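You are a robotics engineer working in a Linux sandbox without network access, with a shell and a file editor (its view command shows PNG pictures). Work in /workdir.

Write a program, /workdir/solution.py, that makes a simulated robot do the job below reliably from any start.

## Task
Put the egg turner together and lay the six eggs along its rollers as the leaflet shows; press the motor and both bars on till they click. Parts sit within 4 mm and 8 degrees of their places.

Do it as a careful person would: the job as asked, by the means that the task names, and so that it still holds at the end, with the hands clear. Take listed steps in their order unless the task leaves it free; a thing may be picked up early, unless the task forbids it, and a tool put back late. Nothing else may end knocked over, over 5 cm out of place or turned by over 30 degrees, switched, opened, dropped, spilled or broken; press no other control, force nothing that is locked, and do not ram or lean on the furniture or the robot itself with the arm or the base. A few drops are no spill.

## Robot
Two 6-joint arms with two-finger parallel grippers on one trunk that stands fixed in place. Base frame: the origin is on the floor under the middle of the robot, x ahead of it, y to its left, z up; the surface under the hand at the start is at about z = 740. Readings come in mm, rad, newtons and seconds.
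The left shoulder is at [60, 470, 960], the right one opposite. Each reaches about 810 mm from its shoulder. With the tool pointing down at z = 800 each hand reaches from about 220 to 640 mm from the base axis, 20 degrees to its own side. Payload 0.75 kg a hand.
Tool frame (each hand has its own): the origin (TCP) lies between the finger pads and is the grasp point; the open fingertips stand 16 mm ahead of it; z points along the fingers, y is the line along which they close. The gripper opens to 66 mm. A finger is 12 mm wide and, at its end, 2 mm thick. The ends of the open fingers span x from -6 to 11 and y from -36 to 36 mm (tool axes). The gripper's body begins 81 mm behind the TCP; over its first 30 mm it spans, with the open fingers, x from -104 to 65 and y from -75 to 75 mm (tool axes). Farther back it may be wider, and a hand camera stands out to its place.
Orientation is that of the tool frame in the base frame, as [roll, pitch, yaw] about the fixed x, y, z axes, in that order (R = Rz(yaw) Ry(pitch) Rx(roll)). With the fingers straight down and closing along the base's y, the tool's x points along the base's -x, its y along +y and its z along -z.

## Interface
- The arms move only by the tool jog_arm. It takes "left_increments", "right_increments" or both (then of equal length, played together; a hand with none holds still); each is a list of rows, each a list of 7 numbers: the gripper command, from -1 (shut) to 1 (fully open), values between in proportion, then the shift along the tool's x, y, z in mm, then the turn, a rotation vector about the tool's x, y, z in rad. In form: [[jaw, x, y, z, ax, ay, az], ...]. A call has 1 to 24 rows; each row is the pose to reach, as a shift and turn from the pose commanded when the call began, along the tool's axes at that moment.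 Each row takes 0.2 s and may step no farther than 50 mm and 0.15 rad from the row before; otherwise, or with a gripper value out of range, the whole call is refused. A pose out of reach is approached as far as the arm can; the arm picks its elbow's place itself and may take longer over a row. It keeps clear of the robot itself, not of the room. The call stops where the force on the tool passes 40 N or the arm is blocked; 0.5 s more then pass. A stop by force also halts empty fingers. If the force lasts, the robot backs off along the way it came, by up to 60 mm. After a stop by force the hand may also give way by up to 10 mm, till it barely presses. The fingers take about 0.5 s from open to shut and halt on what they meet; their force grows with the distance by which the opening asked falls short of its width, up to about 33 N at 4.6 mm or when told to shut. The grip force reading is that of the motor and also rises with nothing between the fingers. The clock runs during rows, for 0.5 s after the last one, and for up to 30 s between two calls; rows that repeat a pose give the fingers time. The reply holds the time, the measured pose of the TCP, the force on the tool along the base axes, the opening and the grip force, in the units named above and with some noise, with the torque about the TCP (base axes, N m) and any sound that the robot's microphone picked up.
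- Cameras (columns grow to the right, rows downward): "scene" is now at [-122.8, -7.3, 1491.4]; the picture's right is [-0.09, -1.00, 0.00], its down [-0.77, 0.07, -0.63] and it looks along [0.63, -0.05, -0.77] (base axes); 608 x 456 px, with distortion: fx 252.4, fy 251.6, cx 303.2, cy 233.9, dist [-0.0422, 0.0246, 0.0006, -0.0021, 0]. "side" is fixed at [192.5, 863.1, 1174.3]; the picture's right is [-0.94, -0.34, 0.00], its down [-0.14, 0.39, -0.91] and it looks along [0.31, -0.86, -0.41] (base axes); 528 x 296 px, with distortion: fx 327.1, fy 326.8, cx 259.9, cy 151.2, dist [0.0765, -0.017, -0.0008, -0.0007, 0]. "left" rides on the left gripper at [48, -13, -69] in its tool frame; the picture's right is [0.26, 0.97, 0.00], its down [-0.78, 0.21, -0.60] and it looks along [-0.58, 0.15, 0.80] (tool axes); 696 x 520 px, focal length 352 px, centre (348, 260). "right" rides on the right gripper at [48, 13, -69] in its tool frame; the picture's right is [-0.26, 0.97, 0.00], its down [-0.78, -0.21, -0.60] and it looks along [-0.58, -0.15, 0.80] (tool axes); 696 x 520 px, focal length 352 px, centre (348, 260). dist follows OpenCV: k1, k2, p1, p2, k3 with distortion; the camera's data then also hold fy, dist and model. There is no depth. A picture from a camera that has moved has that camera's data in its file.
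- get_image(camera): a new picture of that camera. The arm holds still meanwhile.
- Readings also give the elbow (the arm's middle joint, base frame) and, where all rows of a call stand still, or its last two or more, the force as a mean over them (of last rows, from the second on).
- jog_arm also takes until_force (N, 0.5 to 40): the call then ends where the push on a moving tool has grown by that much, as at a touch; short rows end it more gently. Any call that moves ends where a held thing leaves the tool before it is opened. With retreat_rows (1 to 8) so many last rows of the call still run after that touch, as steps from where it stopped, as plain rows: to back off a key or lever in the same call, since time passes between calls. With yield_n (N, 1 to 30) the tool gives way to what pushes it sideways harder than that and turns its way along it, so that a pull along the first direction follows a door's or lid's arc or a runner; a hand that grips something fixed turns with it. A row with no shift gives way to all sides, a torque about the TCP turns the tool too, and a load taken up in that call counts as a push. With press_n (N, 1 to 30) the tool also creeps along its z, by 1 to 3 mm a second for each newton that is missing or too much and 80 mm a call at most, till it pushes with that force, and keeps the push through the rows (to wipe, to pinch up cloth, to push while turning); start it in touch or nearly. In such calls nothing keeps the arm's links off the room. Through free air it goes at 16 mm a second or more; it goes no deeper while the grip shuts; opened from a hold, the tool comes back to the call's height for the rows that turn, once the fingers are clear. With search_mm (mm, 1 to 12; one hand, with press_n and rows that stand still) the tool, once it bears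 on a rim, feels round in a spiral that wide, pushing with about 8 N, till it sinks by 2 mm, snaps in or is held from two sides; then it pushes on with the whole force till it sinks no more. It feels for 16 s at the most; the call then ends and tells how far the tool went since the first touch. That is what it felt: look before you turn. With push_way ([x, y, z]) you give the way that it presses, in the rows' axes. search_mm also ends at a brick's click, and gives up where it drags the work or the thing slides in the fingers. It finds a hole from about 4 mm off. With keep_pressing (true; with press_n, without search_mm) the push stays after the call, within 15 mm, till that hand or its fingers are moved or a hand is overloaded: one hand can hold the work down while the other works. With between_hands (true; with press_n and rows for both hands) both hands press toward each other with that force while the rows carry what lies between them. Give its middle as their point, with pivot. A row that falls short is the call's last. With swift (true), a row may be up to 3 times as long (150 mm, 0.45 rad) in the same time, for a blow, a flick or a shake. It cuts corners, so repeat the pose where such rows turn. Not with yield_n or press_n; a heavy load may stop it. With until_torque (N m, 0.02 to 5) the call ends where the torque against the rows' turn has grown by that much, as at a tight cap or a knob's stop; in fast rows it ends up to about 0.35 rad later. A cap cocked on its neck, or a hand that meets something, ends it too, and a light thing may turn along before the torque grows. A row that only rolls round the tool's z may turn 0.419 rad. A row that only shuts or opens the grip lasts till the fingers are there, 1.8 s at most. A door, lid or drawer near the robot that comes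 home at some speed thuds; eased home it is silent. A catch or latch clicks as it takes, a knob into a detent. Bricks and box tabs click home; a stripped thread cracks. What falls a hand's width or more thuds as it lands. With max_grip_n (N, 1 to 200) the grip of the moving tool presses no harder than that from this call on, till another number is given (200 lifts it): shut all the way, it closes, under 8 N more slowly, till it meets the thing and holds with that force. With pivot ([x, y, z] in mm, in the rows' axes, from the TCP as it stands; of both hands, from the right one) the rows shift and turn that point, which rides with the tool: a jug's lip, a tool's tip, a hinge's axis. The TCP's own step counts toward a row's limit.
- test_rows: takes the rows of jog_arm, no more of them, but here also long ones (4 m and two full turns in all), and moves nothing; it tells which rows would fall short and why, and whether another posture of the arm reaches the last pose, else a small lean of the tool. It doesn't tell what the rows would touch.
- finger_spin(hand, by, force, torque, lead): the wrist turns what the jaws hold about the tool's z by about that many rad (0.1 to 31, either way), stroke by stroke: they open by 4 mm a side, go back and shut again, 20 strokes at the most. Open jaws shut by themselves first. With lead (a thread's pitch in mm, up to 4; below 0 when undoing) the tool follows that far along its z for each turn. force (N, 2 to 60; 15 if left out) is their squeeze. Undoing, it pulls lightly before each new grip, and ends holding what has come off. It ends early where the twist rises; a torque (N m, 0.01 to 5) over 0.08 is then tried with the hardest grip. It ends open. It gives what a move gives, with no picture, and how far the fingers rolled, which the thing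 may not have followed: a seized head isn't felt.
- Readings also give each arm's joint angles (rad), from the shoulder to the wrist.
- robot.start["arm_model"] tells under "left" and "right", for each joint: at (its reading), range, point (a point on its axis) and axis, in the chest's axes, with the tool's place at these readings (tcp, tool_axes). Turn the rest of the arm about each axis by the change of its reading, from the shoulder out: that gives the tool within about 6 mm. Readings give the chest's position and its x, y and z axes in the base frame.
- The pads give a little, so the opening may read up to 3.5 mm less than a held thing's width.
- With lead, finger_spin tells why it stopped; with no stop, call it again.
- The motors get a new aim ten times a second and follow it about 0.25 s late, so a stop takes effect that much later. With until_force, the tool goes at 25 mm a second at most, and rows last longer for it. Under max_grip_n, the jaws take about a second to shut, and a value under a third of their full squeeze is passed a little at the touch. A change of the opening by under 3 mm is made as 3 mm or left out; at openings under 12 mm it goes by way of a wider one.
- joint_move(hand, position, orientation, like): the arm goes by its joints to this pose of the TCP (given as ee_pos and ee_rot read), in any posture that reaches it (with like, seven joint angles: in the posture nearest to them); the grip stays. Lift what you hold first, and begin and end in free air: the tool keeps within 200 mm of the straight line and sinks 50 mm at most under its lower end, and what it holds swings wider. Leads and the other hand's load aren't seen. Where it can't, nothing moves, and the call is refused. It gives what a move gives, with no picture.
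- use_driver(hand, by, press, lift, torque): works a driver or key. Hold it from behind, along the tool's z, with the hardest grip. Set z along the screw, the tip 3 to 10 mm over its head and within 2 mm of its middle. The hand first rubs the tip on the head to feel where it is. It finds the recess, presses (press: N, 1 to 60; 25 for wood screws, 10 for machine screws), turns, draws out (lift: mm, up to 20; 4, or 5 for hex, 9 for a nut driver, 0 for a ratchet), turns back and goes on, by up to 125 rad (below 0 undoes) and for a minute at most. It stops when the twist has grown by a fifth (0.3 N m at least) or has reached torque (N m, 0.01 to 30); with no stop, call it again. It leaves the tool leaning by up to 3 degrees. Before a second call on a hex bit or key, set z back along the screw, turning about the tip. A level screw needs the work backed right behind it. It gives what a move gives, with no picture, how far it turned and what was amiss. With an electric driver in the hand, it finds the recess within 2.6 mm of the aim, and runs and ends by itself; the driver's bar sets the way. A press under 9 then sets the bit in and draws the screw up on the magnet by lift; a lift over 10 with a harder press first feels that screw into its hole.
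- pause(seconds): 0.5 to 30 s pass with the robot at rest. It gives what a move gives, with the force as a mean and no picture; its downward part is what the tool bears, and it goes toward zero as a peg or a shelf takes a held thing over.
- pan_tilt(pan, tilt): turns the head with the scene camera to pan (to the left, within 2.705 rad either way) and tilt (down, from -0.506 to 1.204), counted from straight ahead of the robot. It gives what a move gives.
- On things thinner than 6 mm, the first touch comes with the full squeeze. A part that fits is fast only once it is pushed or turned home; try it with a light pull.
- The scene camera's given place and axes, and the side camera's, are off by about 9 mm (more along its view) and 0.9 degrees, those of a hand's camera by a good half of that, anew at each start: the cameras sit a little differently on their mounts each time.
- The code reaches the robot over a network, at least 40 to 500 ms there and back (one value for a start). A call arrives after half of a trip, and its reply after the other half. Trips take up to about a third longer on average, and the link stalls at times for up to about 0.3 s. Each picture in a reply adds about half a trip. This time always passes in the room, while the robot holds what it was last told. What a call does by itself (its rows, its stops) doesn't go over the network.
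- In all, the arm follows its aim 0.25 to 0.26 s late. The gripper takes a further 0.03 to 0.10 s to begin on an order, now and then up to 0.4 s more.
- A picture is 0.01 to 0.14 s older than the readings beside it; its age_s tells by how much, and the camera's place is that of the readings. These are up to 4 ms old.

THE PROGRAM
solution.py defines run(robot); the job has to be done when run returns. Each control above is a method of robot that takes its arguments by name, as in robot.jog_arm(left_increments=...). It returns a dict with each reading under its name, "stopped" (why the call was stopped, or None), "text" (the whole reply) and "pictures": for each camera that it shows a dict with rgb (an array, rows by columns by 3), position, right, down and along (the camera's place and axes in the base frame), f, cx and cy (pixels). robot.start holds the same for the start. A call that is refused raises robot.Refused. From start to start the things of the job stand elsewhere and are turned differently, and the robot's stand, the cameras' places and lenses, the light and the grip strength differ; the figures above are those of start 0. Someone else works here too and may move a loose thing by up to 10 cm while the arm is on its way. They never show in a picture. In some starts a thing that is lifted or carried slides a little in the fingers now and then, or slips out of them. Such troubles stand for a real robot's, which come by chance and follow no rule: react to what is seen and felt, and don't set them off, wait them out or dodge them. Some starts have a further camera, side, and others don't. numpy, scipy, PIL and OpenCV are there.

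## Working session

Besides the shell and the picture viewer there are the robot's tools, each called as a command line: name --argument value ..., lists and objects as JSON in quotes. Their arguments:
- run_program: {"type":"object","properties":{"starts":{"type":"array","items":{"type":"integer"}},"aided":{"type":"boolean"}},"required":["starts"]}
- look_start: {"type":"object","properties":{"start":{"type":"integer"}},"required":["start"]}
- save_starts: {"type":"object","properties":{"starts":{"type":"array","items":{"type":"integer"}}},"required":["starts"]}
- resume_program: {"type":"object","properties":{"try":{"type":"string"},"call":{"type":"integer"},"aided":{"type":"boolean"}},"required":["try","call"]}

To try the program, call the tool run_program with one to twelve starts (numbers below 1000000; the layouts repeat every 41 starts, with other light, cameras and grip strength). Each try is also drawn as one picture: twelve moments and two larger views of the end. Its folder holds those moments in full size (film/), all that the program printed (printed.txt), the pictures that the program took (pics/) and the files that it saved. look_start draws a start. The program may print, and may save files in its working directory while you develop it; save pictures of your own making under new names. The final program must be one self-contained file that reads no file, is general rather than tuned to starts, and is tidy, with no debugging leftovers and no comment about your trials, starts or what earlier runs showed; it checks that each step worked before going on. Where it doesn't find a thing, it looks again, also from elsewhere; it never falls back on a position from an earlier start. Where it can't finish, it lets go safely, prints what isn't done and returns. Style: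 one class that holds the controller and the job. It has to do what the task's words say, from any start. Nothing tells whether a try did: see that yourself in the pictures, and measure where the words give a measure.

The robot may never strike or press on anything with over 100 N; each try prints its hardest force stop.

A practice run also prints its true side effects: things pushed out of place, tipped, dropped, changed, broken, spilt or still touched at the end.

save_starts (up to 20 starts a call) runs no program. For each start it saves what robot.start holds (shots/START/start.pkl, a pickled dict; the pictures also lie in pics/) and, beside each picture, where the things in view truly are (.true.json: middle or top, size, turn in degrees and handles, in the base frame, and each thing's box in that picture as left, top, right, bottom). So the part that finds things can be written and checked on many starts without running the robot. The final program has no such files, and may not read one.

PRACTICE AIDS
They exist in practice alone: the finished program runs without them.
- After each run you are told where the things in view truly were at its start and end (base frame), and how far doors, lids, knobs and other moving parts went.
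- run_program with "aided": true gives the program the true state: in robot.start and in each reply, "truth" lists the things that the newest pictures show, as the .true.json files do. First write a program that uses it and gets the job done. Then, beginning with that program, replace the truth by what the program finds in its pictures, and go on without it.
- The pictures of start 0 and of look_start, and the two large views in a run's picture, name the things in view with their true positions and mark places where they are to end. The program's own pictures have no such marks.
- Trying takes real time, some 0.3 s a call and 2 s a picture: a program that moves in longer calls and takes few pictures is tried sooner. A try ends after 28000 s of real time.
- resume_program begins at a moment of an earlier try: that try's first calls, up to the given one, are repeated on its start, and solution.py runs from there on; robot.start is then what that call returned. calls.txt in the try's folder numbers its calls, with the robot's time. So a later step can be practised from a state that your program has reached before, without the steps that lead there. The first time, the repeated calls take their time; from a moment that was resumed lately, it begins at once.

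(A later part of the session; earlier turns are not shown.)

```bash
cd /workdir && cat src/a_math.py src/b_shape.py src/c_vision.py
```

```text
from functools import lru_cache
from itertools import product
from types import SimpleNamespace as Record

import cv2
import numpy as np
from scipy.optimize import least_squares
from scipy.spatial import ConvexHull
from scipy.spatial.transform import Rotation

X, Y, Z = np.eye(3)
TABLE = 740.0
HANDS = ("left", "right")


# ---------------------------------------------------------------- poses (4 x 4, mm)

def unit(v):
    return v / (np.linalg.norm(v, axis=-1, keepdims=True) + 1e-12)


def pose(place=(0, 0, 0), axes=None):
    out = np.eye(4)
    out[:3, 3] = place
    if axes is not None:
        out[:3, :3] = axes
    return out


def spin(vector):
    return cv2.Rodrigues(np.asarray(vector, float))[0]


def turn_of(axes):
    return Rotation.from_matrix(axes[:3, :3]).as_rotvec()


def screw(step):
    return pose(step[:3], spin(step[3:]))


def inverse(at):
    return pose(-at[:3, :3].T @ at[:3, 3], at[:3, :3].T)


def apply(at, points):
    return points @ at[:3, :3].T + at[:3, 3]


def shifted(at, by):
    return pose(at[:3, 3] + by, at[:3, :3])


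def nudged(at, step):
    """Shift a pose and turn it about its own origin, both along the outer axes."""
    return pose(at[:3, 3] + step[:3], spin(step[3:]) @ at[:3, :3])


def offset(start, end):
    """The step that nudges start onto end."""
    return np.r_[end[:3, 3] - start[:3, 3], turn_of(end[:3, :3] @ start[:3, :3].T)]


def along(axis, up=Z):
    """Axes whose x is axis and whose z is as near to up as that allows."""
    axis = unit(np.asarray(axis, float))
    side = np.cross(up, axis)
    side = unit(side if np.linalg.norm(side) > 1e-6 else np.cross(axis, X if abs(axis[0]) < 0.9 else Y))
    return np.c_[axis, side, np.cross(axis, side)]


# ---------------------------------------------------------------- arm kinematics

LOWEST = np.array([-3.05, -1.81, 0.21, -3.05, 0.05, -3.05])
HIGHEST = np.array([3.05, 1.22, 3.1, 3.05, 2.19, 3.05])
WORK_LOWEST = np.array([-1.0, -1.0, 0.45, -1.6, 0.3, -2.85])
WORK_HIGHEST = np.array([1.7, 1.19, 2.7, 1.6, 2.05, 2.85])
SHOULDER = {"left": np.array([60.0, 470, 960]), "right": np.array([60.0, -470, 960])}
MIRROR = {"left": np.array([-1, 1, 1, -1, 1, -1]), "right": np.ones(6)}
UPPER_ARM, FOREARM, HAND_LENGTH = np.array([60.0, 0, 300]), 300.0, 199.7


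def forward(hand, joints):
    q = joints * MIRROR[hand]
    upper = spin(Z * q[0]) @ spin(Y * q[1])
    fore = upper @ spin(Y * q[2])
    tool = fore @ spin(Z * q[3]) @ spin(Y * q[4]) @ spin(Z * q[5])
    return pose(SHOULDER[hand] + upper @ UPPER_ARM + fore[:, 2] * FOREARM + tool[:, 2] * HAND_LENGTH, tool)


def backward(hand, tools):
    """Elbow-up joint angles for one tool pose or a stack of them; NaN where out of reach."""
    wrist = tools[..., :3, 3] - tools[..., :3, 2] * HAND_LENGTH - SHOULDER[hand]
    span, upper = np.linalg.norm(wrist, axis=-1), np.linalg.norm(UPPER_ARM)
    yaw = np.arctan2(wrist[..., 1], wrist[..., 0])
    dip = np.arccos(wrist[..., 2] / span)
    with np.errstate(invalid="ignore"):
        shoulder = dip - np.arccos((upper ** 2 + span ** 2 - FOREARM ** 2) / (2 * upper * span))
        fore = dip + np.arccos((FOREARM ** 2 + span ** 2 - upper ** 2) / (2 * FOREARM * span))
    shoulder = shoulder - np.arctan2(UPPER_ARM[0], UPPER_ARM[2])
    cy, sy, cf, sf = np.cos(yaw), np.sin(yaw), np.cos(fore), np.sin(fore)
    rows = [np.stack(r, -1) for r in ((cy * cf, sy * cf, -sf), (-sy, cy, 0 * cy), (cy * sf, sy * sf, cf))]
    m = np.stack(rows, -2) @ tools[..., :3, :3]
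    wrist_joints = (np.arctan2(m[..., 1, 2], m[..., 0, 2]), np.arccos(np.clip(m[..., 2, 2], -1, 1)),
                    np.arctan2(m[..., 2, 1], -m[..., 2, 0]))
    return np.stack([yaw, shoulder, fore - shoulder, *wrist_joints], -1) * MIRROR[hand]


def jacobian(hand, joints):
    """How the tool moves (mm, rad) for each joint."""
    now = forward(hand, joints)
    return np.array([offset(now, forward(hand, joints + 1e-5 * e)) / 1e-5 for e in np.eye(6)]).T


def strain(hand, tools):
    """How awkward tool poses are for an arm; infinite where it cannot work."""
    q = backward(hand, tools)
    room = np.minimum(q - WORK_LOWEST, WORK_HIGHEST - q)
    with np.errstate(invalid="ignore"):
        cost = (np.maximum(1 - room / [0.3, 0.1, 0.3, 0.5, 0.3, 0.5], 0) ** 2).sum(-1) + 0.1 * q[..., 3] ** 2
        return np.where((room > 0).all(-1), cost, np.inf)


SOFTNESS = np.array([0.8, 4, 4, 1.2, 5, 2.3]) / 1000  # a joint's friction is all there after so long a move


def lag(hand, joints, sense):
    """How far the joints rest beyond their command, by sag and by friction against the sense of their last motion."""
    reach = np.linalg.norm(forward(hand, joints)[:2, 3] - SHOULDER[hand][:2])
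    band = np.array([2.8, 1 + 0.035 * reach, 7, 3.2, 3.7, 4.7])
    sag = np.array([0, max(3, 0.025 * reach - 7.5) + band[1], 5.5 * np.sin(joints[1] + joints[2]), 0, 1.3, 0])
    return (sag - band * sense) / 1000


# ---------------------------------------------------------------- shapes made of convex pieces

MOST_FACES = 16


def convex(corners, step=2.5):
    """A convex piece: its face planes, and points along its edges with the two faces that meet there."""
    corners = np.asarray(corners, float)
    hull = ConvexHull(corners)
    edges = []
    for a, (face, others) in enumerate(zip(hull.simplices, hull.neighbors)):
        for k, b in enumerate(others):
            normals = hull.equations[[a, b], :3]
            if a < b and normals[0] @ normals[1] < 0.97:
                start, end = corners[np.sort(np.delete(face, k))]
                count = max(1, int(np.linalg.norm(end - start) / step + 0.37))
                edges += [(start + (end - start) * (i + 0.5) / count, unit(end - start), *normals) for i in range(count)]
    return Record(corners=[corners], planes=[np.unique(hull.equations.round(5), axis=0)],
                  edges=np.array(edges), rims=np.zeros((0, 2, 3)), walls=np.zeros((0, 9)))


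def box(xs, ys, zs):
    return convex(list(product(xs, ys, zs)))


def circle(at, place, radius, step=2.0):
    angles = np.linspace(0, 2 * np.pi, max(12, int(2 * np.pi * radius / step + 0.37)), endpoint=False)
    out = np.c_[0 * angles, np.cos(angles), np.sin(angles)]
    return np.stack([apply(at, out * radius + X * place), np.cross(X, out) @ at[:3, :3].T], 1)


def lathe(profile, at=np.eye(4), rims=(), smooth=False, step=2.0):
    """A body of revolution about the x axis of at. Profile and extra rims are (x, radius) pairs."""
    profile = np.array(profile, float)
    around = np.linspace(0, 2 * np.pi, MOST_FACES - 2, endpoint=False)
    out = np.c_[0 * around, np.cos(around), np.sin(around)]
    piece = Record(corners=[], planes=[], edges=np.zeros((0, 4, 3)), walls=[])
    for (x0, r0), (x1, r1) in zip(profile, profile[1:]):
        if x1 > x0:
            piece.corners.append(apply(at, np.r_[out * r0 + X * x0, out * r1 + X * x1]))
            piece.planes.append(np.unique(ConvexHull(piece.corners[-1]).equations.round(4), axis=0))
            count = max(1, int(np.hypot(x1 - x0, r1 - r0) / step + 0.37))
            for share in (np.arange(count) + 0.5) / count:
                middle = apply(at, X * (x0 + (x1 - x0) * share))
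                piece.walls.append([*middle, *at[:3, 0], r0 + (r1 - r0) * share, (r1 - r0) / (x1 - x0), 0])
    rings = [circle(at, *rim) for rim in [*rims, *([] if smooth else profile)]]
    piece.rims, piece.walls = np.concatenate([np.zeros((0, 2, 3)), *rings]), np.array(piece.walls)
    return piece


def upright(x, y, z=0):
    return pose((x, y, z), along(Z, -X))


def solids_of(corners, planes):
    faces = np.tile([0.0, 0, 0, -1e3], (len(planes), max(map(len, planes)), 1))
    for slot, own in zip(faces, planes):
        slot[:len(own)] = own
    middles = np.array([(c.min(0) + c.max(0)) / 2 for c in corners])
    radii = np.array([np.linalg.norm(c - m, axis=1).max() for c, m in zip(corners, middles)])
    return Record(faces=faces, middles=middles, radii=radii)


def shape(*pieces, marks=()):
    """Join pieces; edges that a neighbouring piece continues flush are no edges of the whole."""
    corners = [c for piece in pieces for c in piece.corners]
    solids = solids_of(corners, [p for piece in pieces for p in piece.planes])
    edges = np.concatenate([piece.edges for piece in pieces])
    if len(edges):
        at, first, second = edges[:, 0], edges[:, 2], edges[:, 3]
        one, other, both = (distance(solids, at + 0.3 * unit(way)) < 0
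                            for way in (first - second, second - first, first + second))
        edges = edges[((one == other) & ~both) | ((one != other) & both)]
    lines = np.concatenate([edges[:, :2], *[piece.rims for piece in pieces], *marks])
    return Record(solids=solids, lines=lines, walls=np.concatenate([piece.walls for piece in pieces]),
                  corners=np.concatenate(corners), hulls=corners)


def distance(solids, points, beyond=30.0):
    """How far each point lies outside the solids (never overestimated, capped at beyond)."""
    gaps = np.linalg.norm(points[:, None] - solids.middles, axis=2) - solids.radii
    point, solid = np.nonzero(gaps < beyond)
    faces = solids.faces[solid]
    out = np.full(len(points), beyond)
    depth = (np.einsum("nmk,nk->nm", faces[..., :3], points[point]) + faces[..., 3]).max(1)
    np.minimum.at(out, point, np.maximum(depth, gaps[point, solid]))
    return out


def hidden(solids, eye, points, skin=0.25):
    """Which points have a solid between them and the eye."""
    rays, to_middle = unit(points - eye), solids.middles - eye
    aside = (to_middle ** 2).sum(1) - (rays @ to_middle.T) ** 2
    point, solid = np.nonzero(aside < solids.radii ** 2)
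    faces = solids.faces[solid]
    at_eye = (solids.faces[..., :3] @ eye + solids.faces[..., 3])[solid] + skin
    at_point = np.einsum("nmk,nk->nm", faces[..., :3], points[point]) + faces[..., 3] + skin
    cross = at_point / (at_point - at_eye + 1e-9)
    enter = np.where(at_point > 0, np.where(at_eye > 0, 2, cross), 0).max(1)
    leave = np.where((at_point <= 0) & (at_eye > 0), cross, 1).min(1)
    out = np.zeros(len(points), bool)
    out[point[enter < leave]] = True
    return out


def outline(model, eye):
    """Points and directions of all the lines that a shape shows to an eye, hidden ones included."""
    middle, axis, radius, slope = model.walls[:, :3], model.walls[:, 3:6], model.walls[:, 6:7], model.walls[:, 7:8]
    ahead = ((eye - middle) * axis).sum(1, keepdims=True)
    toward = eye - middle - ahead * axis
    cos = (radius + slope * ahead) / (np.linalg.norm(toward, axis=1, keepdims=True) + 1e-9)
    grazed = np.abs(cos[:, 0]) < 1
    toward, sin = unit(toward), np.sqrt(1 - np.minimum(cos ** 2, 1))
    lines = [model.lines]
    for side in (-1, 1):
        out = cos * toward + side * sin * np.cross(axis, toward)
        points = middle + radius * out
        lines.append(np.stack([points, unit(np.cross(out - slope * axis, points - eye))], 1)[grazed])
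    lines = np.concatenate(lines)
    return lines[:, 0], lines[:, 1]


# ---------------------------------------------------------------- fitting shapes to pictures

FOCAL, CENTRE, SIZE = 352.0, np.array([348.0, 260.0]), (696, 520)


def pixels(points):
    return points[..., :2] / np.maximum(points[..., 2:], 1.0) * FOCAL + CENTRE


def sample(image, spots):
    spots = np.ascontiguousarray(spots, np.float32)
    flat = spots if spots.ndim == 3 else spots[:, None]
    values = cv2.remap(image, flat, None, cv2.INTER_LINEAR, borderMode=cv2.BORDER_REPLICATE)
    return values if spots.ndim == 3 else values[:, 0]


def slopes(image, blur=0.8):
    image = cv2.GaussianBlur(image, (0, 0), blur)
    return cv2.Sobel(image, cv2.CV_32F, 1, 0, scale=1 / 8), cv2.Sobel(image, cv2.CV_32F, 0, 1, scale=1 / 8)


def make_view(rgb, camera, blocked=None):
    tone = np.sqrt(rgb.astype(np.float32) + 10) * 16
    blocked = np.zeros(rgb.shape[:2], np.uint8) if blocked is None else blocked.copy()
    blocked[:2], blocked[-2:], blocked[:, :2], blocked[:, -2:] = 1, 1, 1, 1
    return Record(rgb=rgb, camera=camera, slopes=slopes(tone), blocked=blocked, maps={})


def silhouette(model, seen, grow=0):
    """The mask of a shape whose pose in the camera's axes is seen."""
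    mask = np.zeros(SIZE[::-1], np.uint8)
    for hull in model.hulls:
        points = apply(seen, hull)
        front, back = points[points[:, 2] > 2], points[points[:, 2] <= 2]
        if len(front):
            share = (front[:, None, 2:] - 2) / (front[:, None, 2:] - back[:, 2:])
            cut = (front[:, None] + share * (back - front[:, None])).reshape(-1, 3)
            polygon = cv2.convexHull(pixels(np.r_[front, cut]).astype(np.float32))
            cv2.fillConvexPoly(mask, np.round(polygon * 8).astype(np.int32), 1, shift=3)
    return cv2.dilate(mask, np.ones((2 * grow + 1,) * 2, np.uint8)) if grow else mask


def contour(model, at, view, others=(), most=900):
    """The visible line points of a shape: in its own axes, in pixels, and their normals in the picture."""
    seen = inverse(view.camera) @ at
    eye = inverse(seen)[:3, 3]
    points, ways = outline(model, eye)
    ahead = apply(seen, points)
    spots = pixels(ahead)
    ways = pixels(ahead + 0.1 * ways @ seen[:3, :3].T) - spots
    column, row = np.clip(spots.round().astype(int), 0, np.array(SIZE) - 1).T
    index = np.nonzero((ahead[:, 2] > 10) & (view.blocked[row, column] == 0)
                       & (np.linalg.norm(ways, axis=1) * ahead[:, 2] > 0.02 * FOCAL))[0]
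    index = index[::len(index) // (2 * most) + 1]
    index = index[~hidden(model.solids, eye, points[index])]
    for other, other_at in others:
        index = index[~hidden(other.solids, apply(inverse(other_at), view.camera[:3, 3]),
                              apply(inverse(other_at) @ at, points[index]), skin=-0.5)]
    return Record(index=index, points=points[index], spots=spots[index], depth=ahead[index, 2],
                  normals=unit(ways[index])[:, ::-1] * [1, -1], eye=eye, seen=seen)


def outward(model, line):
    """+1 or -1 where a line point lies on the silhouette and its normal points out or in, else 0."""
    aside = 0.9 * line.normals @ line.seen[:2, :3]
    hits = [hidden(model.solids, line.eye, line.eye + 4 * (line.points + side * aside - line.eye), 0) for side in (-1, 1)]
    return hits[0].astype(int) - hits[1]


def edge_profiles(view, line, reach, tinted=None, signs=None):
    """Edge strength along each normal, and where its peaks lie."""
    steps = np.arange(-reach - 1, reach + 2)
    path = line.spots[:, None] + line.normals[:, None] * steps[:, None]
    beside = line.normals[:, None, ::-1] * [1, -1]
    across = 0
    for shift in (-1.5, 0, 1.5):
        dx, dy = (sample(s, path + shift * beside).reshape(*path.shape[:2], -1) for s in tinted or view.slopes)
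        across = across + (dx * line.normals[:, None, :1] + dy * line.normals[:, None, 1:]) / 3
    strength = np.maximum(-signs[:, None] * across[..., 0], 0) if tinted else np.linalg.norm(across, axis=2)
    before, middle, after = strength[:, :-2], strength[:, 1:-1], strength[:, 2:]
    peak = (middle >= before) & (middle > after) & (middle > 1.2) & (sample(view.blocked, path[:, 1:-1]) == 0)
    where = steps[1:-1] + 0.5 * (before - after) / np.minimum(before - 2 * middle + after, -1e-6)
    return np.where(peak, where, 0), np.where(peak, np.minimum(middle / 8, 1), 0)


def matches(where, strength, expected, spread):
    """Softly assign each line point to the edges near its expected offset."""
    odds = strength * np.exp(-0.5 * ((where - expected[:, None]) / spread) ** 2)
    total = odds.sum(1)
    return (odds * where).sum(1) / (total + 1e-9), total / (total + 0.25)


def fit(model, at, views, loose, reaches=(12, 5, 3), others=(), colour=None, axes=np.eye(3), prior=None):
    """Move a shape onto its edges in pictures. Loose says how far (mm, rad) it may be from prior along axes.

    With a colour, only the silhouette in that colour's map counts. The result holds the pose, the share of the
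    visible lines that found an edge, their number, and the information that they give about the pose.
    """
    prior = at if prior is None else prior
    turn = np.kron(np.eye(2), axes)
    stiffness = turn @ np.diag(1 / np.square(loose)) @ turn.T
    result = Record(at=at, score=0.0, count=0, information=np.zeros((6, 6)))
    for reach in reaches:
        lines = []
        for view in views:
            line = contour(model, at, view, others, 900 // len(views))
            signs = outward(model, line) if colour and len(line.index) else np.ones(len(line.index))
            keep = signs != 0
            if keep.sum() >= 8:
                line = Record(points=line.points[keep], spots=line.spots[keep], normals=line.normals[keep])
                profiles = edge_profiles(view, line, reach, colour and tint(view, colour), signs[keep])
                lines.append((line.points, line.spots, line.normals, np.tile(view.camera, (keep.sum(), 1, 1)), *profiles))
        if not lines:
            return result
        points, spots, normals, cameras, where, strength = map(np.concatenate, zip(*lines))
        for spread in np.geomspace(reach / 1.6, max(reach / 4, 0.8), 6):
            world = apply(at, points)
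            ahead = np.einsum("nij,ni->nj", cameras[:, :3, :3], world - cameras[:, :3, 3])
            now = ((pixels(ahead) - spots) * normals).sum(1)
            target, weight = matches(where, strength, now, spread)
            push = np.c_[normals, -(normals * ahead[:, :2]).sum(1) / ahead[:, 2]] * FOCAL / ahead[:, 2:]
            push = np.einsum("nij,nj->ni", cameras[:, :3, :3], push)
            rates = np.c_[push, np.cross(world - at[:3, 3], push)]
            information = rates.T @ (rates * weight[:, None]) / (4 + spread ** 2)
            pull = rates.T @ (weight * (target - now)) / (4 + spread ** 2)
            at = nudged(at, np.linalg.solve(information + stiffness, 1.3 * pull + stiffness @ offset(at, prior)))
        found = (strength * (np.abs(where - now[:, None]) < 1.3)).max(1)
        result = Record(at=at, score=np.minimum(found / 0.3, 1).mean(), count=len(found), information=information)
    return result
```

```bash
cd /workdir && cat src/d_models.py src/e_colour.py src/f_kinds.py
```

```text
# ---------------------------------------------------------------- the gripper

MOUNT = {"left": pose((49.5, -12.7, -69.9), spin((-0.5442, -0.4188, 1.2636))),
         "right": pose((48.3, 13.2, -69.9), spin((-0.4484, -0.5826, 1.7584)))}
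FULL_OPENING = 66.0
PAD = np.array([3.5, 0, 16])


def stroke(start, end, count):
    start, end = np.array(start, float), np.array(end, float)
    return np.array([(start + (end - start) * (i + 0.5) / count, unit(end - start)) for i in range(count)])


@lru_cache(maxsize=None)
def fingers(opening):
    """Both wedge-shaped fingers; only the lines that show well in the hand's camera are kept."""
    pieces, marks = [], []
    for side in (-1, 1):
        points = np.array([(-1.5, 0, 15.24), (8.52, 0, 15.48), (-1.5, 1.55, 15.24), (8.52, 1.55, 15.48),
                           (-20.88, 5.37, -39.24), (18.88, 5.56, -38.28), (-20.88, 26, -39.24), (18.88, 26, -38.28),
                           (2.22, 1.76, -2.22), (-10.88, 5.37, -39.0), (9.26, 5.56, -38.51)])
        points = (points + Y * opening / 2) * [1, side, 1]
        marks += [stroke(points[a], points[b], count)
                  for a, b, count in ((0, 1, 20), (1, 3, 3), (0, 4, 40), (1, 5, 40), (3, 7, 40), (8, 9, 24), (8, 10, 24))]
        root = [(x, side * (opening / 2 + y), z) for x, z in ((-21, -38), (19, -38), (-30, -81), (32, -50), (36, -81))
                for y in (5, 36)]
        pieces += [convex(points[:8]), convex(root)]
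    for piece in pieces:
        piece.edges = piece.edges[:0]
    return shape(*pieces, marks=marks)


def wire(corners, step):
    """Points along the lines between every two of some corners."""
    corners = np.array(corners, float)
    return np.concatenate([np.linspace(a, b, int(np.linalg.norm(b - a) / step) + 2)
                           for k, a in enumerate(corners) for b in corners[:k]])


def finger_points():
    """Points on the finger on the +y side when shut: close together on its end, farther apart on the rest."""
    def ring(back):
        return [(3.5 + side * (5 + 0.28 * back), y, 16 - back) for side in (-1, 0, 1) for y in (0.1 * back, 1.6 + 0.45 * back)]

    end = [point for back in (0, 2, 4.5, 7.5, 11, 15, 19, 24, 29) for point in ring(back)]
    end += [(x, y, 16) for x in (1, 6) for y in (0, 1.6)]
    rest = [point for back in range(35, 72, 7) for point in ring(back)]
    return np.array(end), np.r_[rest, [(x, 28, z) for x in (-26, -13, 0, 13, 26) for z in (-56, -66)]]


FINGER_END, FINGER_REST = finger_points()
BODY = np.concatenate([*(wire([(x, -75, z), (x, 75, z)], 11) for x in (-24, 22) for z in (-74, -105)),
                       *(wire([(-24, y, z), (22, y, z)], 12) for y in (-75, 75) for z in (-74, -90, -105)),
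                       *(wire([(x, -28, z), (x, 28, z)], 12) for x, z in ((44, -64), (65, -74), (62, -92), (-60, -105),
                                                                       (-92, -93), (-106, -105), (-106, -135))),
                       circle(upright(0, 0), -160, 48, 25)[:, 0]])


# ---------------------------------------------------------------- the parts, each in its own axes

FLOOR, AXLE_HEIGHT, WALL_HEIGHT, GEAR_LINE = 8.0, 28.0, 36.0, 58.4
SLOTS = -70.0 + 28 * np.arange(7)
MOTOR_SLOT = -98.0
TUBE = (95.2, 74.2)
FAR_PEGS = ((GEAR_LINE, -122.2, 44.3), (GEAR_LINE, 122.2, 44.3))
NEAR_PEGS = ((-104.3, -91.2, 36.5), (-104.3, 119.2, 36.5))


def wall(x, ends, slots):
    cuts = [ends[0], *(y + side for y in slots for side in (-4.45, 4.45)), ends[1]]
    xs = (x - 3.08, x + 3.08)
    return [box(xs, ends, (FLOOR, 24)), *(box(xs, cuts[k:k + 2], (24, WALL_HEIGHT)) for k in range(0, len(cuts), 2))]


def build_frame():
    pieces = [box((-115.2, 115), (-132.1, 132.1), (0, FLOOR)), *wall(-103.25, (-91, 119), SLOTS[::2]),
              *wall(GEAR_LINE - 10, (-115.2, 115.2), SLOTS), *wall(GEAR_LINE + 10, (-115.2, 115.2), [MOTOR_SLOT, *SLOTS])]
    for x, y, z in FAR_PEGS + NEAR_PEGS:
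        pieces += [box((x - 7.85, x + 7.85), (y - 7, y + 7), (FLOOR, z)),
                   lathe([(0, 3.8), (9.8, 3.8), (11.3, 2.3)], upright(x, y, z))]
    pieces.append(lathe([(FLOOR, 10), (34, 10)], upright(*TUBE), rims=[(34, 6.2), (32.1, 4.3)]))
    pieces += [box(xs, ys, (FLOOR, 13.6)) for xs, ys in (((71.5, 113.6), (-124.3, -120.5)), ((71.5, 113.6), (-75.5, -71.7)),
                                                        ((109.8, 113.6), (-124.3, -71.7)))]
    return shape(*pieces)


def build_holders():
    """The roller rack, the gear rack, the egg board and the thermometer's stand, which are screwed down as a set."""
    pieces = [box((-124.7, 67.9), (175.2, 375.4), (0, FLOOR)), box((102.2, 142.6), (185.8, 366.2), (0, FLOOR)),
              box((-35, 113), (-372.4, -168.4), (0, FLOOR)), box((-137, -85), (-346.2, -294.2), (0, FLOOR)),
              lathe([(FLOOR, 10.9), (34, 10.9)], upright(-111, -320.2), rims=[(34, 4.9)])]
    for x in (-110.6, 41, 61.1):
        pieces += wall(x, (179.1, 371.5), 203.3 + 48 * np.arange(4))
    for x in (112.4, 132.4):
        pieces += wall(x, (200, 352), (218, 276, 334))
    pieces += [box((x - 20, x + 20), (y - 2.5, y + 2.5), (FLOOR, 12.5)) for x in (0, 78) for y in -353.3 + 33.15 * np.arange(6)]
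    return shape(*pieces)


def rod(start, end, radius, **options):
    return lathe([(start, radius), (end, radius)], **options)


def build_roller():
    flanges = (-73.6, -8.05, 57.6)
    feet = [(x + side * 1.5, 14.4) for x in flanges for side in (-1, 1)][1:-1]
    return shape(rod(-90, -75.1, 3.97), rod(59.1, 90.3, 3.97), rod(-73.6, 57.6, 14.1, smooth=True, rims=feet),
                 rod(70.6, 81.6, 15), *(rod(x - 1.48, x + 1.48, 18) for x in flanges))


def build_motor():
    body = convex([(x * (17 - cut), y * (22 - cut), z) for x in (-1, 1) for y in (-1, 1) for cut, z in ((0, 0), (0, 40), (2, 42))])
    label = [(-9.1, -15.1, 42), (9.1, -15.1, 42), (9.1, 15.1, 42), (-9.1, 15.1, 42)]
    shaft = pose((0, 0, 20))
    return shape(body, rod(-39.4, -28.7, 14.8, at=shaft), rod(-28.7, -17, 2.9, at=shaft, smooth=True),
                 marks=[stroke(label[k - 1], label[k], 14) for k in range(4)])


def build_bar(half_width, pegs):
    holes = (pegs[1][1] - pegs[0][1]) / 2
    half_length = holes + (10 if half_width > 10 else 8)
    return shape(box((-half_width, half_width), (-half_length, half_length), (0, 14.6)),
                 marks=[circle(upright(0, side * holes), 14.6, 4.1) for side in (-1, 1)])


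def build_egg():
    """The pointed end lies toward +x."""
    angles = np.linspace(0.06, np.pi - 0.06, 21)
    x = -np.cos(angles)
    return shape(lathe(np.c_[26.5 * x, 19.85 * np.sin(angles) * (1 - 0.16 * x + 0.04 * x * x)], smooth=True))


FRAME, HOLDERS = build_frame(), build_holders()


# ---------------------------------------------------------------- colour maps (0 to 1)

def ramp(value, low, high):
    return np.clip((value - low) / (high - low), 0, 1)


PLAIN_COLOURS = {
    "finger": lambda r, g, b: np.exp(-(np.maximum(r, np.maximum(g, b)) / 58) ** 2),
    "yellow": lambda r, g, b: ramp(1 - b / g, 0.45, 0.6) * ramp(g / r, 0.55, 0.65) * ramp(r / g, 0.8, 0.9),
    "red": lambda r, g, b: ramp(r / g, 1.8, 2.4) * ramp(b / g, 0.55, 0.68),
    "green": lambda r, g, b: ramp(g / r, 1.1, 1.25) * ramp(g / b, 1.0, 1.1),
    "blue": lambda r, g, b: ramp(b / r, 1.2, 1.45) * ramp(b / g, 1.05, 1.2),
}
# These go by the logarithms of brightness, red over green and blue over green, each compared with the table's.
TABLE_COLOURS = {
    "white": lambda light, red, blue: ramp(blue - red, 0.28, 0.45) * ramp(blue - red, 0.9, 0.75) * ramp(light, 0, 0.45),
    "black": lambda light, red, blue: ramp(blue - red, 0.2, 0.4) * ramp(blue - red, 0.9, 0.75),
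    "shell": lambda light, red, blue: ramp(red - blue, 0.04, 0.17) * ramp(red, 0.45, 0.3) * ramp(red, -0.04, 0.04)
    * ramp(light, -0.1, 0.25),
    "wood": lambda light, red, blue: ramp(light, 0.2, 0.5) * ramp(blue, 0.14, 0.04) * ramp(blue, -0.55, -0.35)
    * ramp(red, 0.04, -0.04) * ramp(red, -0.4, -0.25),
}


def table_colour(view, shades):
    """The shades of the bare table: the darker part of all that is brown, seen steeply and in front of the robot."""
    spots = np.mgrid[4:SIZE[0]:8, 4:SIZE[1]:8].reshape(2, -1).T
    ground = on_plane(view, spots, TABLE)
    found = shades[spots[:, 1], spots[:, 0]]
    found = found[(view.blocked[spots[:, 1], spots[:, 0]] == 0) & (np.abs(ground[:, 0] - 480) < 240)
                  & (unit(view.camera[:3, 3] - ground)[:, 2] > 0.55)
                  & (np.abs(found[:, 1] - 0.33) < 0.17) & (np.abs(found[:, 2] + 0.36) < 0.2)]
    if len(found) < 30:
        return np.array([4.3, 0.32, -0.36], np.float32)
    return np.median(found[found[:, 0] <= np.percentile(found[:, 0], 30) + 0.4], 0)


def colour_map(view, name):
    if name not in view.maps:
        red, green, blue = cv2.split(cv2.GaussianBlur(view.rgb.astype(np.float32), (0, 0), 0.8) + 4)
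        if name in PLAIN_COLOURS:
            view.maps[name] = PLAIN_COLOURS[name](red, green, blue)
        else:
            shades = np.log(np.dstack([green, red / green, blue / green]))
            view.maps[name] = TABLE_COLOURS[name](*cv2.split(shades - table_colour(view, shades)))
    return view.maps[name]


def tint(view, name):
    """The slopes of a colour's map."""
    if (name, "slopes") not in view.maps:
        view.maps[name, "slopes"] = slopes(colour_map(view, name) * 100, 1.2)
    return view.maps[name, "slopes"]


def blobs(view, name, least):
    """Pixel lists of the patches of a colour, largest first."""
    mask = ((colour_map(view, name) > 0.5) & (view.blocked == 0)).astype(np.uint8)
    count, labels, stats, _ = cv2.connectedComponentsWithStats(mask)
    order = [k for k in np.argsort(-stats[:, 4]) if k and stats[k, 4] >= least]
    return [np.argwhere(labels == k)[:, ::-1].astype(float) for k in order]


def on_plane(view, spots, height):
    rays = np.concatenate([(spots - CENTRE) / FOCAL, np.ones_like(spots[..., :1])], -1) @ view.camera[:3, :3].T
    return view.camera[:3, 3] + rays * (height - view.camera[2, 3]) / np.minimum(rays[..., 2:], -0.05)


# ---------------------------------------------------------------- the kinds of part and how to take them

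def pitched(degrees):
    return spin(Y * np.radians(degrees))


def grips(point, closing, leans, depth, width, cost=0.0, lean_cost=0.0, pointing=-Z):
    """Grasps whose fingertips reach depth beyond point, leaning about the closing line, with the camera either side."""
    found = []
    for lean, side in product(leans, (-1, 1)):
        ahead, across = spin(closing * np.radians(lean)) @ pointing, side * closing
        axes = np.c_[np.cross(across, ahead), across, ahead]
        found.append(Record(at=pose(point + ahead * depth - axes @ PAD, axes), width=width,
                            cost=cost + lean_cost * (lean / 30) ** 2))
    return found


def kind(name, model, colour, seats, grasps, rests, engage, most_drop, **options):
    """Rests are the poses in which a part lies on the table. It meets its seat from engage mm above it."""
    defaults = dict(round=False, flip=None, force=200, clicks=False, least_drop=0.5, yaw_step=30, middle=np.zeros(3), body=model)
    own = Record(name=name, model=model, colour=colour, seats=seats, grasps=grasps, rests=rests, engage=engage,
                 most_drop=most_drop, **{**defaults, **options})
    rolls = [pose(axes=spin(X * roll)) for roll in np.radians(np.arange(0, 360, 7.5) if own.round else [0])]
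    own.turns = np.array(rolls + ([own.flip @ roll for roll in rolls] if own.flip is not None else []))
    own.skin = np.concatenate([points[::len(points) // 90 + 1] for points in (
        outline(own.body, Y * 1e4)[0], outline(own.body, Z * 1e4)[0], own.body.corners)])
    return own


HALF_TURN = pose(axes=spin(Z * np.pi))
IDLER = kind(
    "idler gear", shape(rod(-13, 13, 4), rod(-5.5, 5.5, 15.25)), "red", body=shape(rod(-13, 13, 4), rod(-5.5, 5.5, 13.4)),
    seats=[pose((GEAR_LINE, y, AXLE_HEIGHT)) for y in SLOTS[1::2]],
    grasps=grips(np.zeros(3), X, [0], -6, 11) + grips(np.zeros(3), X, [0], -9, 11, 0.8)
    + grips(np.zeros(3), Y, range(-50, 51, 10), 2.5, 27, 0.8, 0.1),
    rests=[pose(Z * 13.4), pose(Z * 12.4, pitched(49))], engage=23, most_drop=13, round=True, flip=HALF_TURN, yaw_step=20)
ROLLER = kind(
    "roller", build_roller(), "white",
    seats=[pose((GEAR_LINE - 76.1, y, AXLE_HEIGHT)) for y in SLOTS[::2]],
    grasps=[grasp for x, leans in ((10, [0]), (-26, [0]), (18, [-15, 15]), (-34, [-15, 15]), (25, [-30, 30]),
                                   (-41, [-30, 30]), (38, [0]), (-54, [0]))
            for grasp in grips(X * x, Y, leans, 5, 28, (x / 45) ** 2, 0.3)],
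    rests=[pose(Z * 18), pose(Z * AXLE_HEIGHT)], engage=24, most_drop=8, round=True, yaw_step=5)
MOTOR = kind(
    "motor", build_motor(), "black",
    seats=[pose((91.8, MOTOR_SLOT, FLOOR))],
    grasps=[grasp for lean in (-50, -45, *range(-40, 41, 10), 45, 50)
            for grasp in grips(np.array([lean / 8, 0, 29 + abs(lean) / 8]), Y, [lean], 4, 44, 0, 0.2)
            + grips(np.array([0, -lean / 5, 35 + abs(lean) / 25]), X, [lean], 2, 34, 0.8, 0.2)],
    rests=[pose()], engage=29, most_drop=2, clicks=True, yaw_step=20, middle=Z * 25)
GEAR_BAR, FRONT_BAR = (kind(
    name, build_bar(half_width, pegs), colour,
    seats=[pose(np.mean(pegs, 0))],
    grasps=[grasp for y in (0, -20, 20, -40, 40, -56, 56) for lean in range(-40, 41, 10)
            for grasp in grips(np.array([0, y, 4.5 + abs(lean) / 12]), X, [lean], 0, 2 * half_width, (y / 35) ** 2, 0.2)],
    rests=[pose()], engage=12, most_drop=2, flip=HALF_TURN, clicks=True, yaw_step=4, middle=Z * 10)
    for name, half_width, pegs, colour in (("wide bar", 15, FAR_PEGS, "green"), ("narrow bar", 8.1, NEAR_PEGS, "blue")))
THERMOMETER = kind(
    "thermometer", shape(rod(-25, 0, 3.9), lathe([(0, 19.8), (11, 19.8), (12, 19)])), "white",
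    seats=[upright(*TUBE, 34)],
    grasps=grips(X * 6, Y, range(0, 181, 10), 3.5, 40, pointing=-X),
    rests=[upright(0, 0, 25), pose(Z * 12, pitched(90)), pose(Z * 20), pose(Z * 16.8, pitched(-33))],
    engage=26, most_drop=14, round=True, middle=X * 6)
EGG = kind(
    "egg", build_egg(), "shell",
    seats=[pose((x, y, 47)) for x in (7.3, -58.4) for y in SLOTS[1::2]],
    grasps=grips(X * -3, Y, range(-50, 51, 10), 4, 40, 0, 0.3),
    rests=[pose(Z * 19.8)], engage=14, most_drop=6, round=True, force=9, least_drop=1.5)
KINDS = (IDLER, ROLLER, MOTOR, GEAR_BAR, FRONT_BAR, THERMOMETER, EGG)
FRAME_KIND = kind("frame", FRAME, "yellow", [], [], [pose()], 0, 0, yaw_step=5, middle=Z * FLOOR)
HOLDERS_KIND = kind("holders", HOLDERS, "wood", [], [], [pose()], 0, 0, yaw_step=360, middle=Z * FLOOR)


def upturned(own, at):
    """Of the poses that a round part shows alike, the one whose z is nearest to up."""
    return pose(at[:3, 3], along(at[:3, 0], Z if abs(at[2, 0]) < 0.95 else -X)) if own.round else at


def misfit(own, at, goal):
    """The step from a part's pose to the nearest pose that looks like the goal."""
    steps = [offset(at, end) for end in ([goal] if own.flip is None else [goal, goal @ own.flip])]
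    if own.round:
        ways = [goal[:3, 0]] if own.flip is None else [goal[:3, 0], -goal[:3, 0]]
        steps = [np.r_[steps[0][:3], unit(np.cross(at[:3, 0], way)) * np.arccos(np.clip(at[:3, 0] @ way, -1, 1))] for way in ways]
    return min(steps, key=lambda step: np.linalg.norm(step[3:]))


def seat_of(own, at, frame):
    """The number of the seat in which a part lies, if any. One that clicks may still stand proud of it."""
    size = np.linalg.norm(own.skin, axis=1).max()
    for k, seat in enumerate(own.seats):
        step = misfit(own, at, frame @ seat)
        if (np.linalg.norm(step[:2]) < 3.2 and -(11 if own.clicks else 4) < step[2] < 4
                and np.linalg.norm(step[3:]) < min(0.12, (6 if own.clicks else 4) / size)):
            return k
    return None
```

```bash
cd /workdir && cat src/g_ground.py src/h_plan.py
```

```text
# ---------------------------------------------------------------- the table seen from above

CORNER, EXTENT = np.array([120.0, -950.0]), (800, 1900)
CELL = 2.0
CELLS = np.mgrid[:EXTENT[0]:CELL, :EXTENT[1]:CELL].transpose(1, 2, 0) + CORNER


def footprint(model, at, size=CELLS.shape[:2], corner=CORNER):
    mask = np.zeros(size, np.uint8)
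    for hull in model.hulls:
        polygon = cv2.convexHull(((apply(at, hull)[:, :2] - corner) / CELL)[:, ::-1].astype(np.float32))
        cv2.fillConvexPoly(mask, np.round(polygon * 8).astype(np.int32), 1, shift=3)
    return mask


def disc(radius):
    return cv2.getStructuringElement(cv2.MORPH_ELLIPSE if radius < 12 else cv2.MORPH_RECT, (2 * radius + 1,) * 2)


def mosaic(views, colour, height):
    """How much each place on a level plane shows a colour, in the views that look down on it most steeply."""
    places = np.dstack([CELLS, np.full(CELLS.shape[:2], height)]).astype(np.float32)
    total, weights = 0, 0.004
    for view in views:
        ahead = apply(inverse(view.camera).astype(np.float32), places)
        spots = pixels(ahead)
        steep = (view.camera[2, 3] - height) / np.linalg.norm(ahead, axis=2)
        weight = (sample(view.blocked, spots) == 0) * steep ** 8
        total, weights = total + weight * sample(colour_map(view, colour), spots), weights + weight
    return (total / weights).astype(np.float32)


def tall_things(views, beyond):
    """The height of what stands at the back of the table: the leaning leaflet and the basket."""
    heights = np.zeros(CELLS.shape[:2], np.float32)
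    for colour, blur, slope, top in (("white", 1, 1.9, 330), ("wood", 3, 100, 135)):
        mask = ((cv2.GaussianBlur(mosaic(views, colour, TABLE), (0, 0), blur) > 0.5 / blur ** 0.7)
                & (CELLS[..., 0] > beyond)).astype(np.uint8)
        closed = cv2.morphologyEx(mask, cv2.MORPH_CLOSE, disc(2))
        outlines = cv2.findContours(closed, cv2.RETR_EXTERNAL, cv2.CHAIN_APPROX_SIMPLE)[0]
        solid = cv2.morphologyEx(cv2.drawContours(mask * 0, outlines, -1, 1, -1), cv2.MORPH_OPEN, disc(11))
        for outer in cv2.findContours(solid, cv2.RETR_EXTERNAL, cv2.CHAIN_APPROX_SIMPLE)[0]:
            if cv2.contourArea(outer) > 2500:
                body = cv2.fillConvexPoly(mask * 0, cv2.convexHull(outer), 1)
                heights = np.maximum(heights, np.minimum(body.cumsum(0) * CELL * slope, top) * body.any(0))
    return heights.astype(np.float32)


def top_of(model, at):
    """The upper side of a shape on a millimetre grid: (slices, heights) for each of its pieces."""
    back = inverse(at)
    for hull, faces in zip(model.hulls, model.solids.faces):
        corners = apply(at, hull)[:, :2] - CORNER
        low, high = np.maximum(corners.min(0).astype(int), 0), np.minimum(corners.max(0).astype(int) + 2, EXTENT)
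        if (high > low).all():
            faces = faces[faces[:, 3] > -999] @ back
            places = np.mgrid[low[0]:high[0], low[1]:high[1]].transpose(1, 2, 0) + CORNER
            rises = np.where(np.abs(faces[:, 2]) < 1e-4, 1e-4, faces[:, 2])
            levels = -(places @ faces[:, :2].T + faces[:, 3] - 0.05) / rises
            top, bottom = levels[..., rises > 0].min(2), levels[..., rises < 0].max(2)
            yield np.s_[low[0]:high[0], low[1]:high[1]], np.where(top >= bottom, top, 0)


class Ground:
    """The height of everything on the table; what is above it can be reached and left straight up."""

    def __init__(self, tall, things):
        heights = cv2.resize(tall, EXTENT[::-1], interpolation=cv2.INTER_NEAREST) + np.float32(TABLE)
        for thing in things:
            if thing.drawn is None or thing.drawn[0] is not thing.at:
                thing.drawn = thing.at, list(top_of(thing.kind.model, thing.at))
            for cells, top in thing.drawn[1]:
                heights[cells] = np.maximum(heights[cells], top)
        self.maps = {0: heights}

    def under(self, places, margin):
        if margin not in self.maps:
            self.maps[margin] = cv2.dilate(self.maps[0], disc(margin))
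        cells = np.clip((places[..., :2] - CORNER + 0.5).astype(int), 0, np.array(EXTENT) - 1)
        return self.maps[margin][cells[..., 0], cells[..., 1]]

    def lift(self, poses, points, margin):
        """How far each pose must rise for its points to pass over all that is within margin of them."""
        places = points @ poses[:, :3, :3].transpose(0, 2, 1) + poses[:, None, :3, 3]
        return (self.under(places, margin) - places[..., 2]).max(1)


# ---------------------------------------------------------------- finding things

def thing_of(own, at):
    return Record(kind=own, at=at, drawn=None, seat=None, pressed=False, tried=np.zeros(len(own.grasps)))


def best_views(views, own, at, most=3):
    """The views that show the most of a thing, and the most steeply."""
    points = apply(at, own.model.corners[::max(1, len(own.model.corners) // 60)])

    def worth(view):
        ahead = apply(inverse(view.camera), points)
        free = (sample(view.blocked, pixels(ahead)) == 0) & (ahead[:, 2] > 10)
        return free.mean() ** 2 * unit(view.camera[:3, 3] - at[:3, 3])[2] ** 3

    ranked = sorted(((worth(view), k) for k, view in enumerate(views)), reverse=True)
    return [views[k] for value, k in ranked if value > 0.25 * ranked[0][0] and views[k].hand == views[ranked[0][1]].hand][:most]


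def near(things, own, at):
    """The shapes and poses of the things that may hide parts of this one."""
    size = np.linalg.norm(own.model.corners, axis=1).max()
    return [(other.kind.model, other.at) for other in things
            if distance(other.kind.model.solids, apply(inverse(other.at), at[None, :3, 3]), size + 30)[0] < size + 25]


def merit(own, result):
    """A fit's score, less what it loses for sinking into the table or for showing too little."""
    sunk = TABLE - 6 - apply(result.at, own.model.corners)[:, 2].min()
    return result.score * min(1, result.count / 20) - max(sunk, 0) / 25


def identify(own, guesses, views, others):
    """Fit a part from each of several guessed poses, and keep the best."""
    loose = (8, 8, 5, 0.02, 0.04, 0.3)
    scale = min(350 / np.linalg.norm(views[0].camera[:3, 3] - guesses[0][:3, 3]), 2.5)
    results = []
    for guess in guesses:
        axes = along(guess[:3, 0] * [1, 1, 0] + 1e-6 * X)
        rough = fit(own.model, guess, views[:1], loose, (int(9 * scale), int(4 * scale)), others, own.colour, axes)
        results.append((fit(own.model, rough.at, views[:1], loose, (4, 3), others, axes=axes, prior=guess), guess, axes))
    results.sort(key=lambda entry: -merit(own, entry[0]))
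    loose = (10, 10, 7, 0.03, 0.06, 0.4)
    finer = []
    for result, guess, axes in results[:4]:
        finer.append(fit(own.model, result.at, views, loose, (6, 3, 3), others, axes=axes, prior=guess))
        finer[-1].score = (merit(own, finer[-1]) + merit(own, result)) / 2
    return max(finer, key=lambda result: result.score)


def refit(own, at, views, others, slack, turns, axes=np.eye(3)):
    """Fit a thing that lies within about slack mm, and turns rad about the axes, of a pose."""
    away = np.linalg.norm(views[-1].camera[:3, 3] - apply(at, own.middle))
    reach = int(np.clip(1.5 * np.max(slack) * FOCAL / away, 6, 30))
    loose = (*np.broadcast_to(slack, 3), *turns)
    rough = fit(own.model, at, views[-1:], loose, (reach, reach // 2), others, own.colour, axes)
    tries = ((at, (reach, reach // 2 + 1, 4, 3)), (at, (5, 3, 3)), (rough.at, (6, 3, 3)))
    return max((fit(own.model, start, views, loose, reaches, others, axes=axes, prior=at) for start, reaches in tries),
               key=lambda result: result.score)


def lying(own):
    """All the ways in which a part may lie, with its middle over the origin."""
    yaws = np.radians(np.arange(0, 360, own.yaw_step))
    poses = [pose(axes=spin(Z * yaw)) @ rest for rest in own.rests
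             for yaw in (yaws[:1] if own.round and abs(rest[2, 0]) > 0.99 else
                         yaws[yaws < np.pi] if own.flip is not None and abs(rest[2, 0]) < 0.01 else yaws)]
    return [shifted(at, apply(at, own.middle) * [-1, -1, 0] + Z * TABLE) for at in poses]


def search(own, wanted, views, things, allowed):
    """Find up to wanted parts of a kind: by their outline in the mosaic of their colour, then by their edges."""
    poses = lying(own)
    heights = [apply(at, own.middle)[2] for at in poses]
    mosaics = {height: mosaic(views, own.colour, height + 3) for height in set(np.round(heights))}
    half = int(np.linalg.norm(own.model.corners, axis=1).max() / CELL) + 8
    taken = sum((footprint(thing.kind.model, thing.at) for thing in things if thing.kind.seats), 1 - allowed) > 0
    scores = []
    for at, height in zip(poses, np.round(heights)):
        inside = footprint(own.model, at, (2 * half + 1,) * 2, -half * CELL)
        ring = cv2.dilate(inside, disc(5)) - cv2.dilate(inside, disc(1))
        score = cv2.filter2D(mosaics[height] * ~taken, -1, inside / inside.sum() - 0.7 * ring / ring.sum())
        scores.append(np.clip(score * 250, 0, 255).astype(np.uint8))
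    scores = np.array(scores)
    peaks, found = scores.max(0) * allowed, []
    for _ in range(wanted + 5):
        row, column = np.unravel_index(peaks.argmax(), peaks.shape)
        if len(found) == wanted or peaks[row, column] < 50:
            break
        low = np.maximum([row - 5, column - 5], 0)
        window = scores[:, low[0]:row + 6, low[1]:column + 6]
        tops = window.max((1, 2))
        guesses = [shifted(poses[k], [*CELLS[tuple(low + np.unravel_index(window[k].argmax(), window[k].shape))], 0])
                   for k in np.argsort(-tops.astype(int))[:8 if half > 40 else 28] if tops[k] > 0.6 * tops.max()]
        seeing = best_views(views, own, guesses[0])
        result = identify(own, guesses, seeing, near(things + found, own, guesses[0])) if seeing else None
        at = guesses[0]
        if result and result.score > 0.6:
            at = upturned(own, result.at)
            found.append(thing_of(own, at))
        peaks[cv2.dilate(footprint(own.model, at), disc(7)) > 0] = 0
    return found


# ---------------------------------------------------------------- planning moves

MOST_TILT, MOST_SIDE_TILT = np.radians([53, 38])
MARGINS = ((4, 8, 0.0), (2, 8, 0.7), (1, 4, 2.5), (0, 2, 8.0))  # beside the fingertips, beside the rest, cost
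FEASIBLE = 60.0


def headroom(ground, tools, openings, close, wide):
    """How far each tool pose must rise for the gripper to clear the ground."""
    lifts = [ground.lift(tools, BODY, wide) + wide]
    for side in (-1, 1):
        moved = tools.copy()
        moved[:, :3, 3] += tools[:, :3, 1] * np.reshape(side * openings / 2, (-1, 1))
        lifts.append(ground.lift(moved, FINGER_END * [1, side, 1], close) + 0.3 * close)
        lifts.append(ground.lift(moved, FINGER_REST * [1, side, 1], wide) + wide / 2)
    return np.max(lifts, 0)


def approaches(own, at, hand, ground, grasps, lifts=(0, 0)):
    """For each grasp the best way to have the tool at a part: cost, tool pose, opening, and lift within lifts."""
    tools = ((at @ own.turns)[:, None] @ np.array([grasp.at for grasp in grasps])).reshape(-1, 4, 4)
    widths = np.tile([grasp.width for grasp in grasps], len(own.turns))
    tilt, aside = np.arccos(np.clip(-tools[:, 2, 2], -1, 1)), np.arcsin(np.minimum(np.abs(tools[:, 2, 1]), 1))
    awkward = strain(hand, tools) + (tilt / 0.6) ** 2 + (aside / 0.4) ** 2
    live = np.nonzero(np.isfinite(awkward) & (tilt < MOST_TILT) & (aside < MOST_SIDE_TILT))[0]
    best = np.tile([np.inf, 0, 0], (len(tools), 1))
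    for close, wide, penalty in MARGINS:
        beaten = best[:, 0].reshape(len(own.turns), -1).min(0)
        live = live[awkward[live] + penalty < beaten[live % len(grasps)]]
        if len(live):
            opening = (widths[live] + 2 * close + 4) / np.cos(aside[live]) + 10 * np.tan(aside[live])
            opening = np.minimum(opening, FULL_OPENING)
            lift = np.max([headroom(ground, tools[live], gap, close, wide) for gap in (opening, widths[live])], 0)
            lift = np.maximum(lift, lifts[0])
            cost = awkward[live] + penalty + (lift / (lifts[1] + 1)) ** 2 * (lifts[1] > 0) + 10 * np.maximum(lift - lifts[1], 0)
            better = cost < best[live, 0]
            best[live[better]] = np.c_[cost, opening, lift][better]
    chosen = best[:, 0].reshape(len(own.turns), -1).argmin(0) * len(grasps) + np.arange(len(grasps))
    return [Record(cost=best[k, 0], tool=tools[k], opening=best[k, 1], lift=best[k, 2]) for k in chosen]


def best_move(thing, goal, ground, hands=HANDS, start=None):
    """The cheapest way for one hand to take a thing and set it down at a goal."""
    own, moves = thing.kind, []
    for hand in hands:
        picks = approaches(own, thing.at if start is None else start, hand, ground, own.grasps)
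        able = [k for k, pick in enumerate(picks) if pick.cost < FEASIBLE] or [0]
        places = approaches(own, goal, hand, ground, [own.grasps[k] for k in able], (own.least_drop, own.most_drop))
        moves += [Record(cost=picks[k].cost + place.cost + own.grasps[k].cost + thing.tried[k],
                         hand=hand, thing=thing, goal=goal, grasp=k, pick=picks[k], place=place) for k, place in zip(able, places)]
    return min(moves, key=lambda move: move.cost)


def free_spots(own, ground, holders):
    """Poses in which a part can be put down in front of the frame, with room all round."""
    yaws = [0] if abs(own.rests[0][2, 0]) > 0.99 else np.radians([0, 45, 90, 135])
    spots = np.array([holders @ pose((x, y, 0), spin(Z * yaw)) @ own.rests[0]
                      for x in (-190, -155) for y in range(-240, 241, 60) for yaw in yaws])
    body = own.model.corners[::3]
    inside = np.array([apply(inverse(holders) @ spot, body)[:, 0].min() > -215 for spot in spots])
    return spots[inside & (ground.lift(spots, body, 8) < 4)]


def plan(own, things, frame, holders, tall):
    """The next move toward filling a kind's seats, hardest first: straight there, from a filled seat, or by a free spot."""
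    mine = [thing for thing in things if thing.kind is own]
    grounds = {id(thing): Ground(tall, [other for other in things if other is not thing]) for thing in mine}
    loose = [thing for thing in mine if thing.seat is None]
    goals = [frame @ seat for k, seat in enumerate(own.seats) if all(thing.seat != k for thing in mine)]

    def cheapest(moves):
        return min(moves, key=lambda move: move.cost, default=Record(cost=np.inf))

    options = [cheapest(best_move(thing, goal, grounds[id(thing)]) for thing in loose) for goal in goals]
    for seated in (thing for thing in mine if thing.seat is not None and max(move.cost for move in options) > 6):
        rest = [other for other in things if other is not seated]
        refill = cheapest(best_move(thing, seated.at, Ground(tall, [other for other in rest if other is not thing]))
                          for thing in loose)
        for k, goal in enumerate(goals):
            move = best_move(seated, goal, grounds[id(seated)])
            move.cost += 4 + refill.cost
            options[k] = cheapest([options[k], move])
    best = max((move for move in options if move.cost < 10), key=lambda move: move.cost, default=cheapest(options))
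    for thing in loose if best.cost >= 10 else ():
        ground = grounds[id(thing)]
        for spot in free_spots(own, ground, holders):
            move = best_move(thing, spot, ground)
            if move.cost + 6 < best.cost:
                move.cost += 6 + cheapest(best_move(thing, goal, ground, start=spot) for goal in goals).cost
                best = cheapest([best, move])
    return best if best.cost < FEASIBLE else None
```

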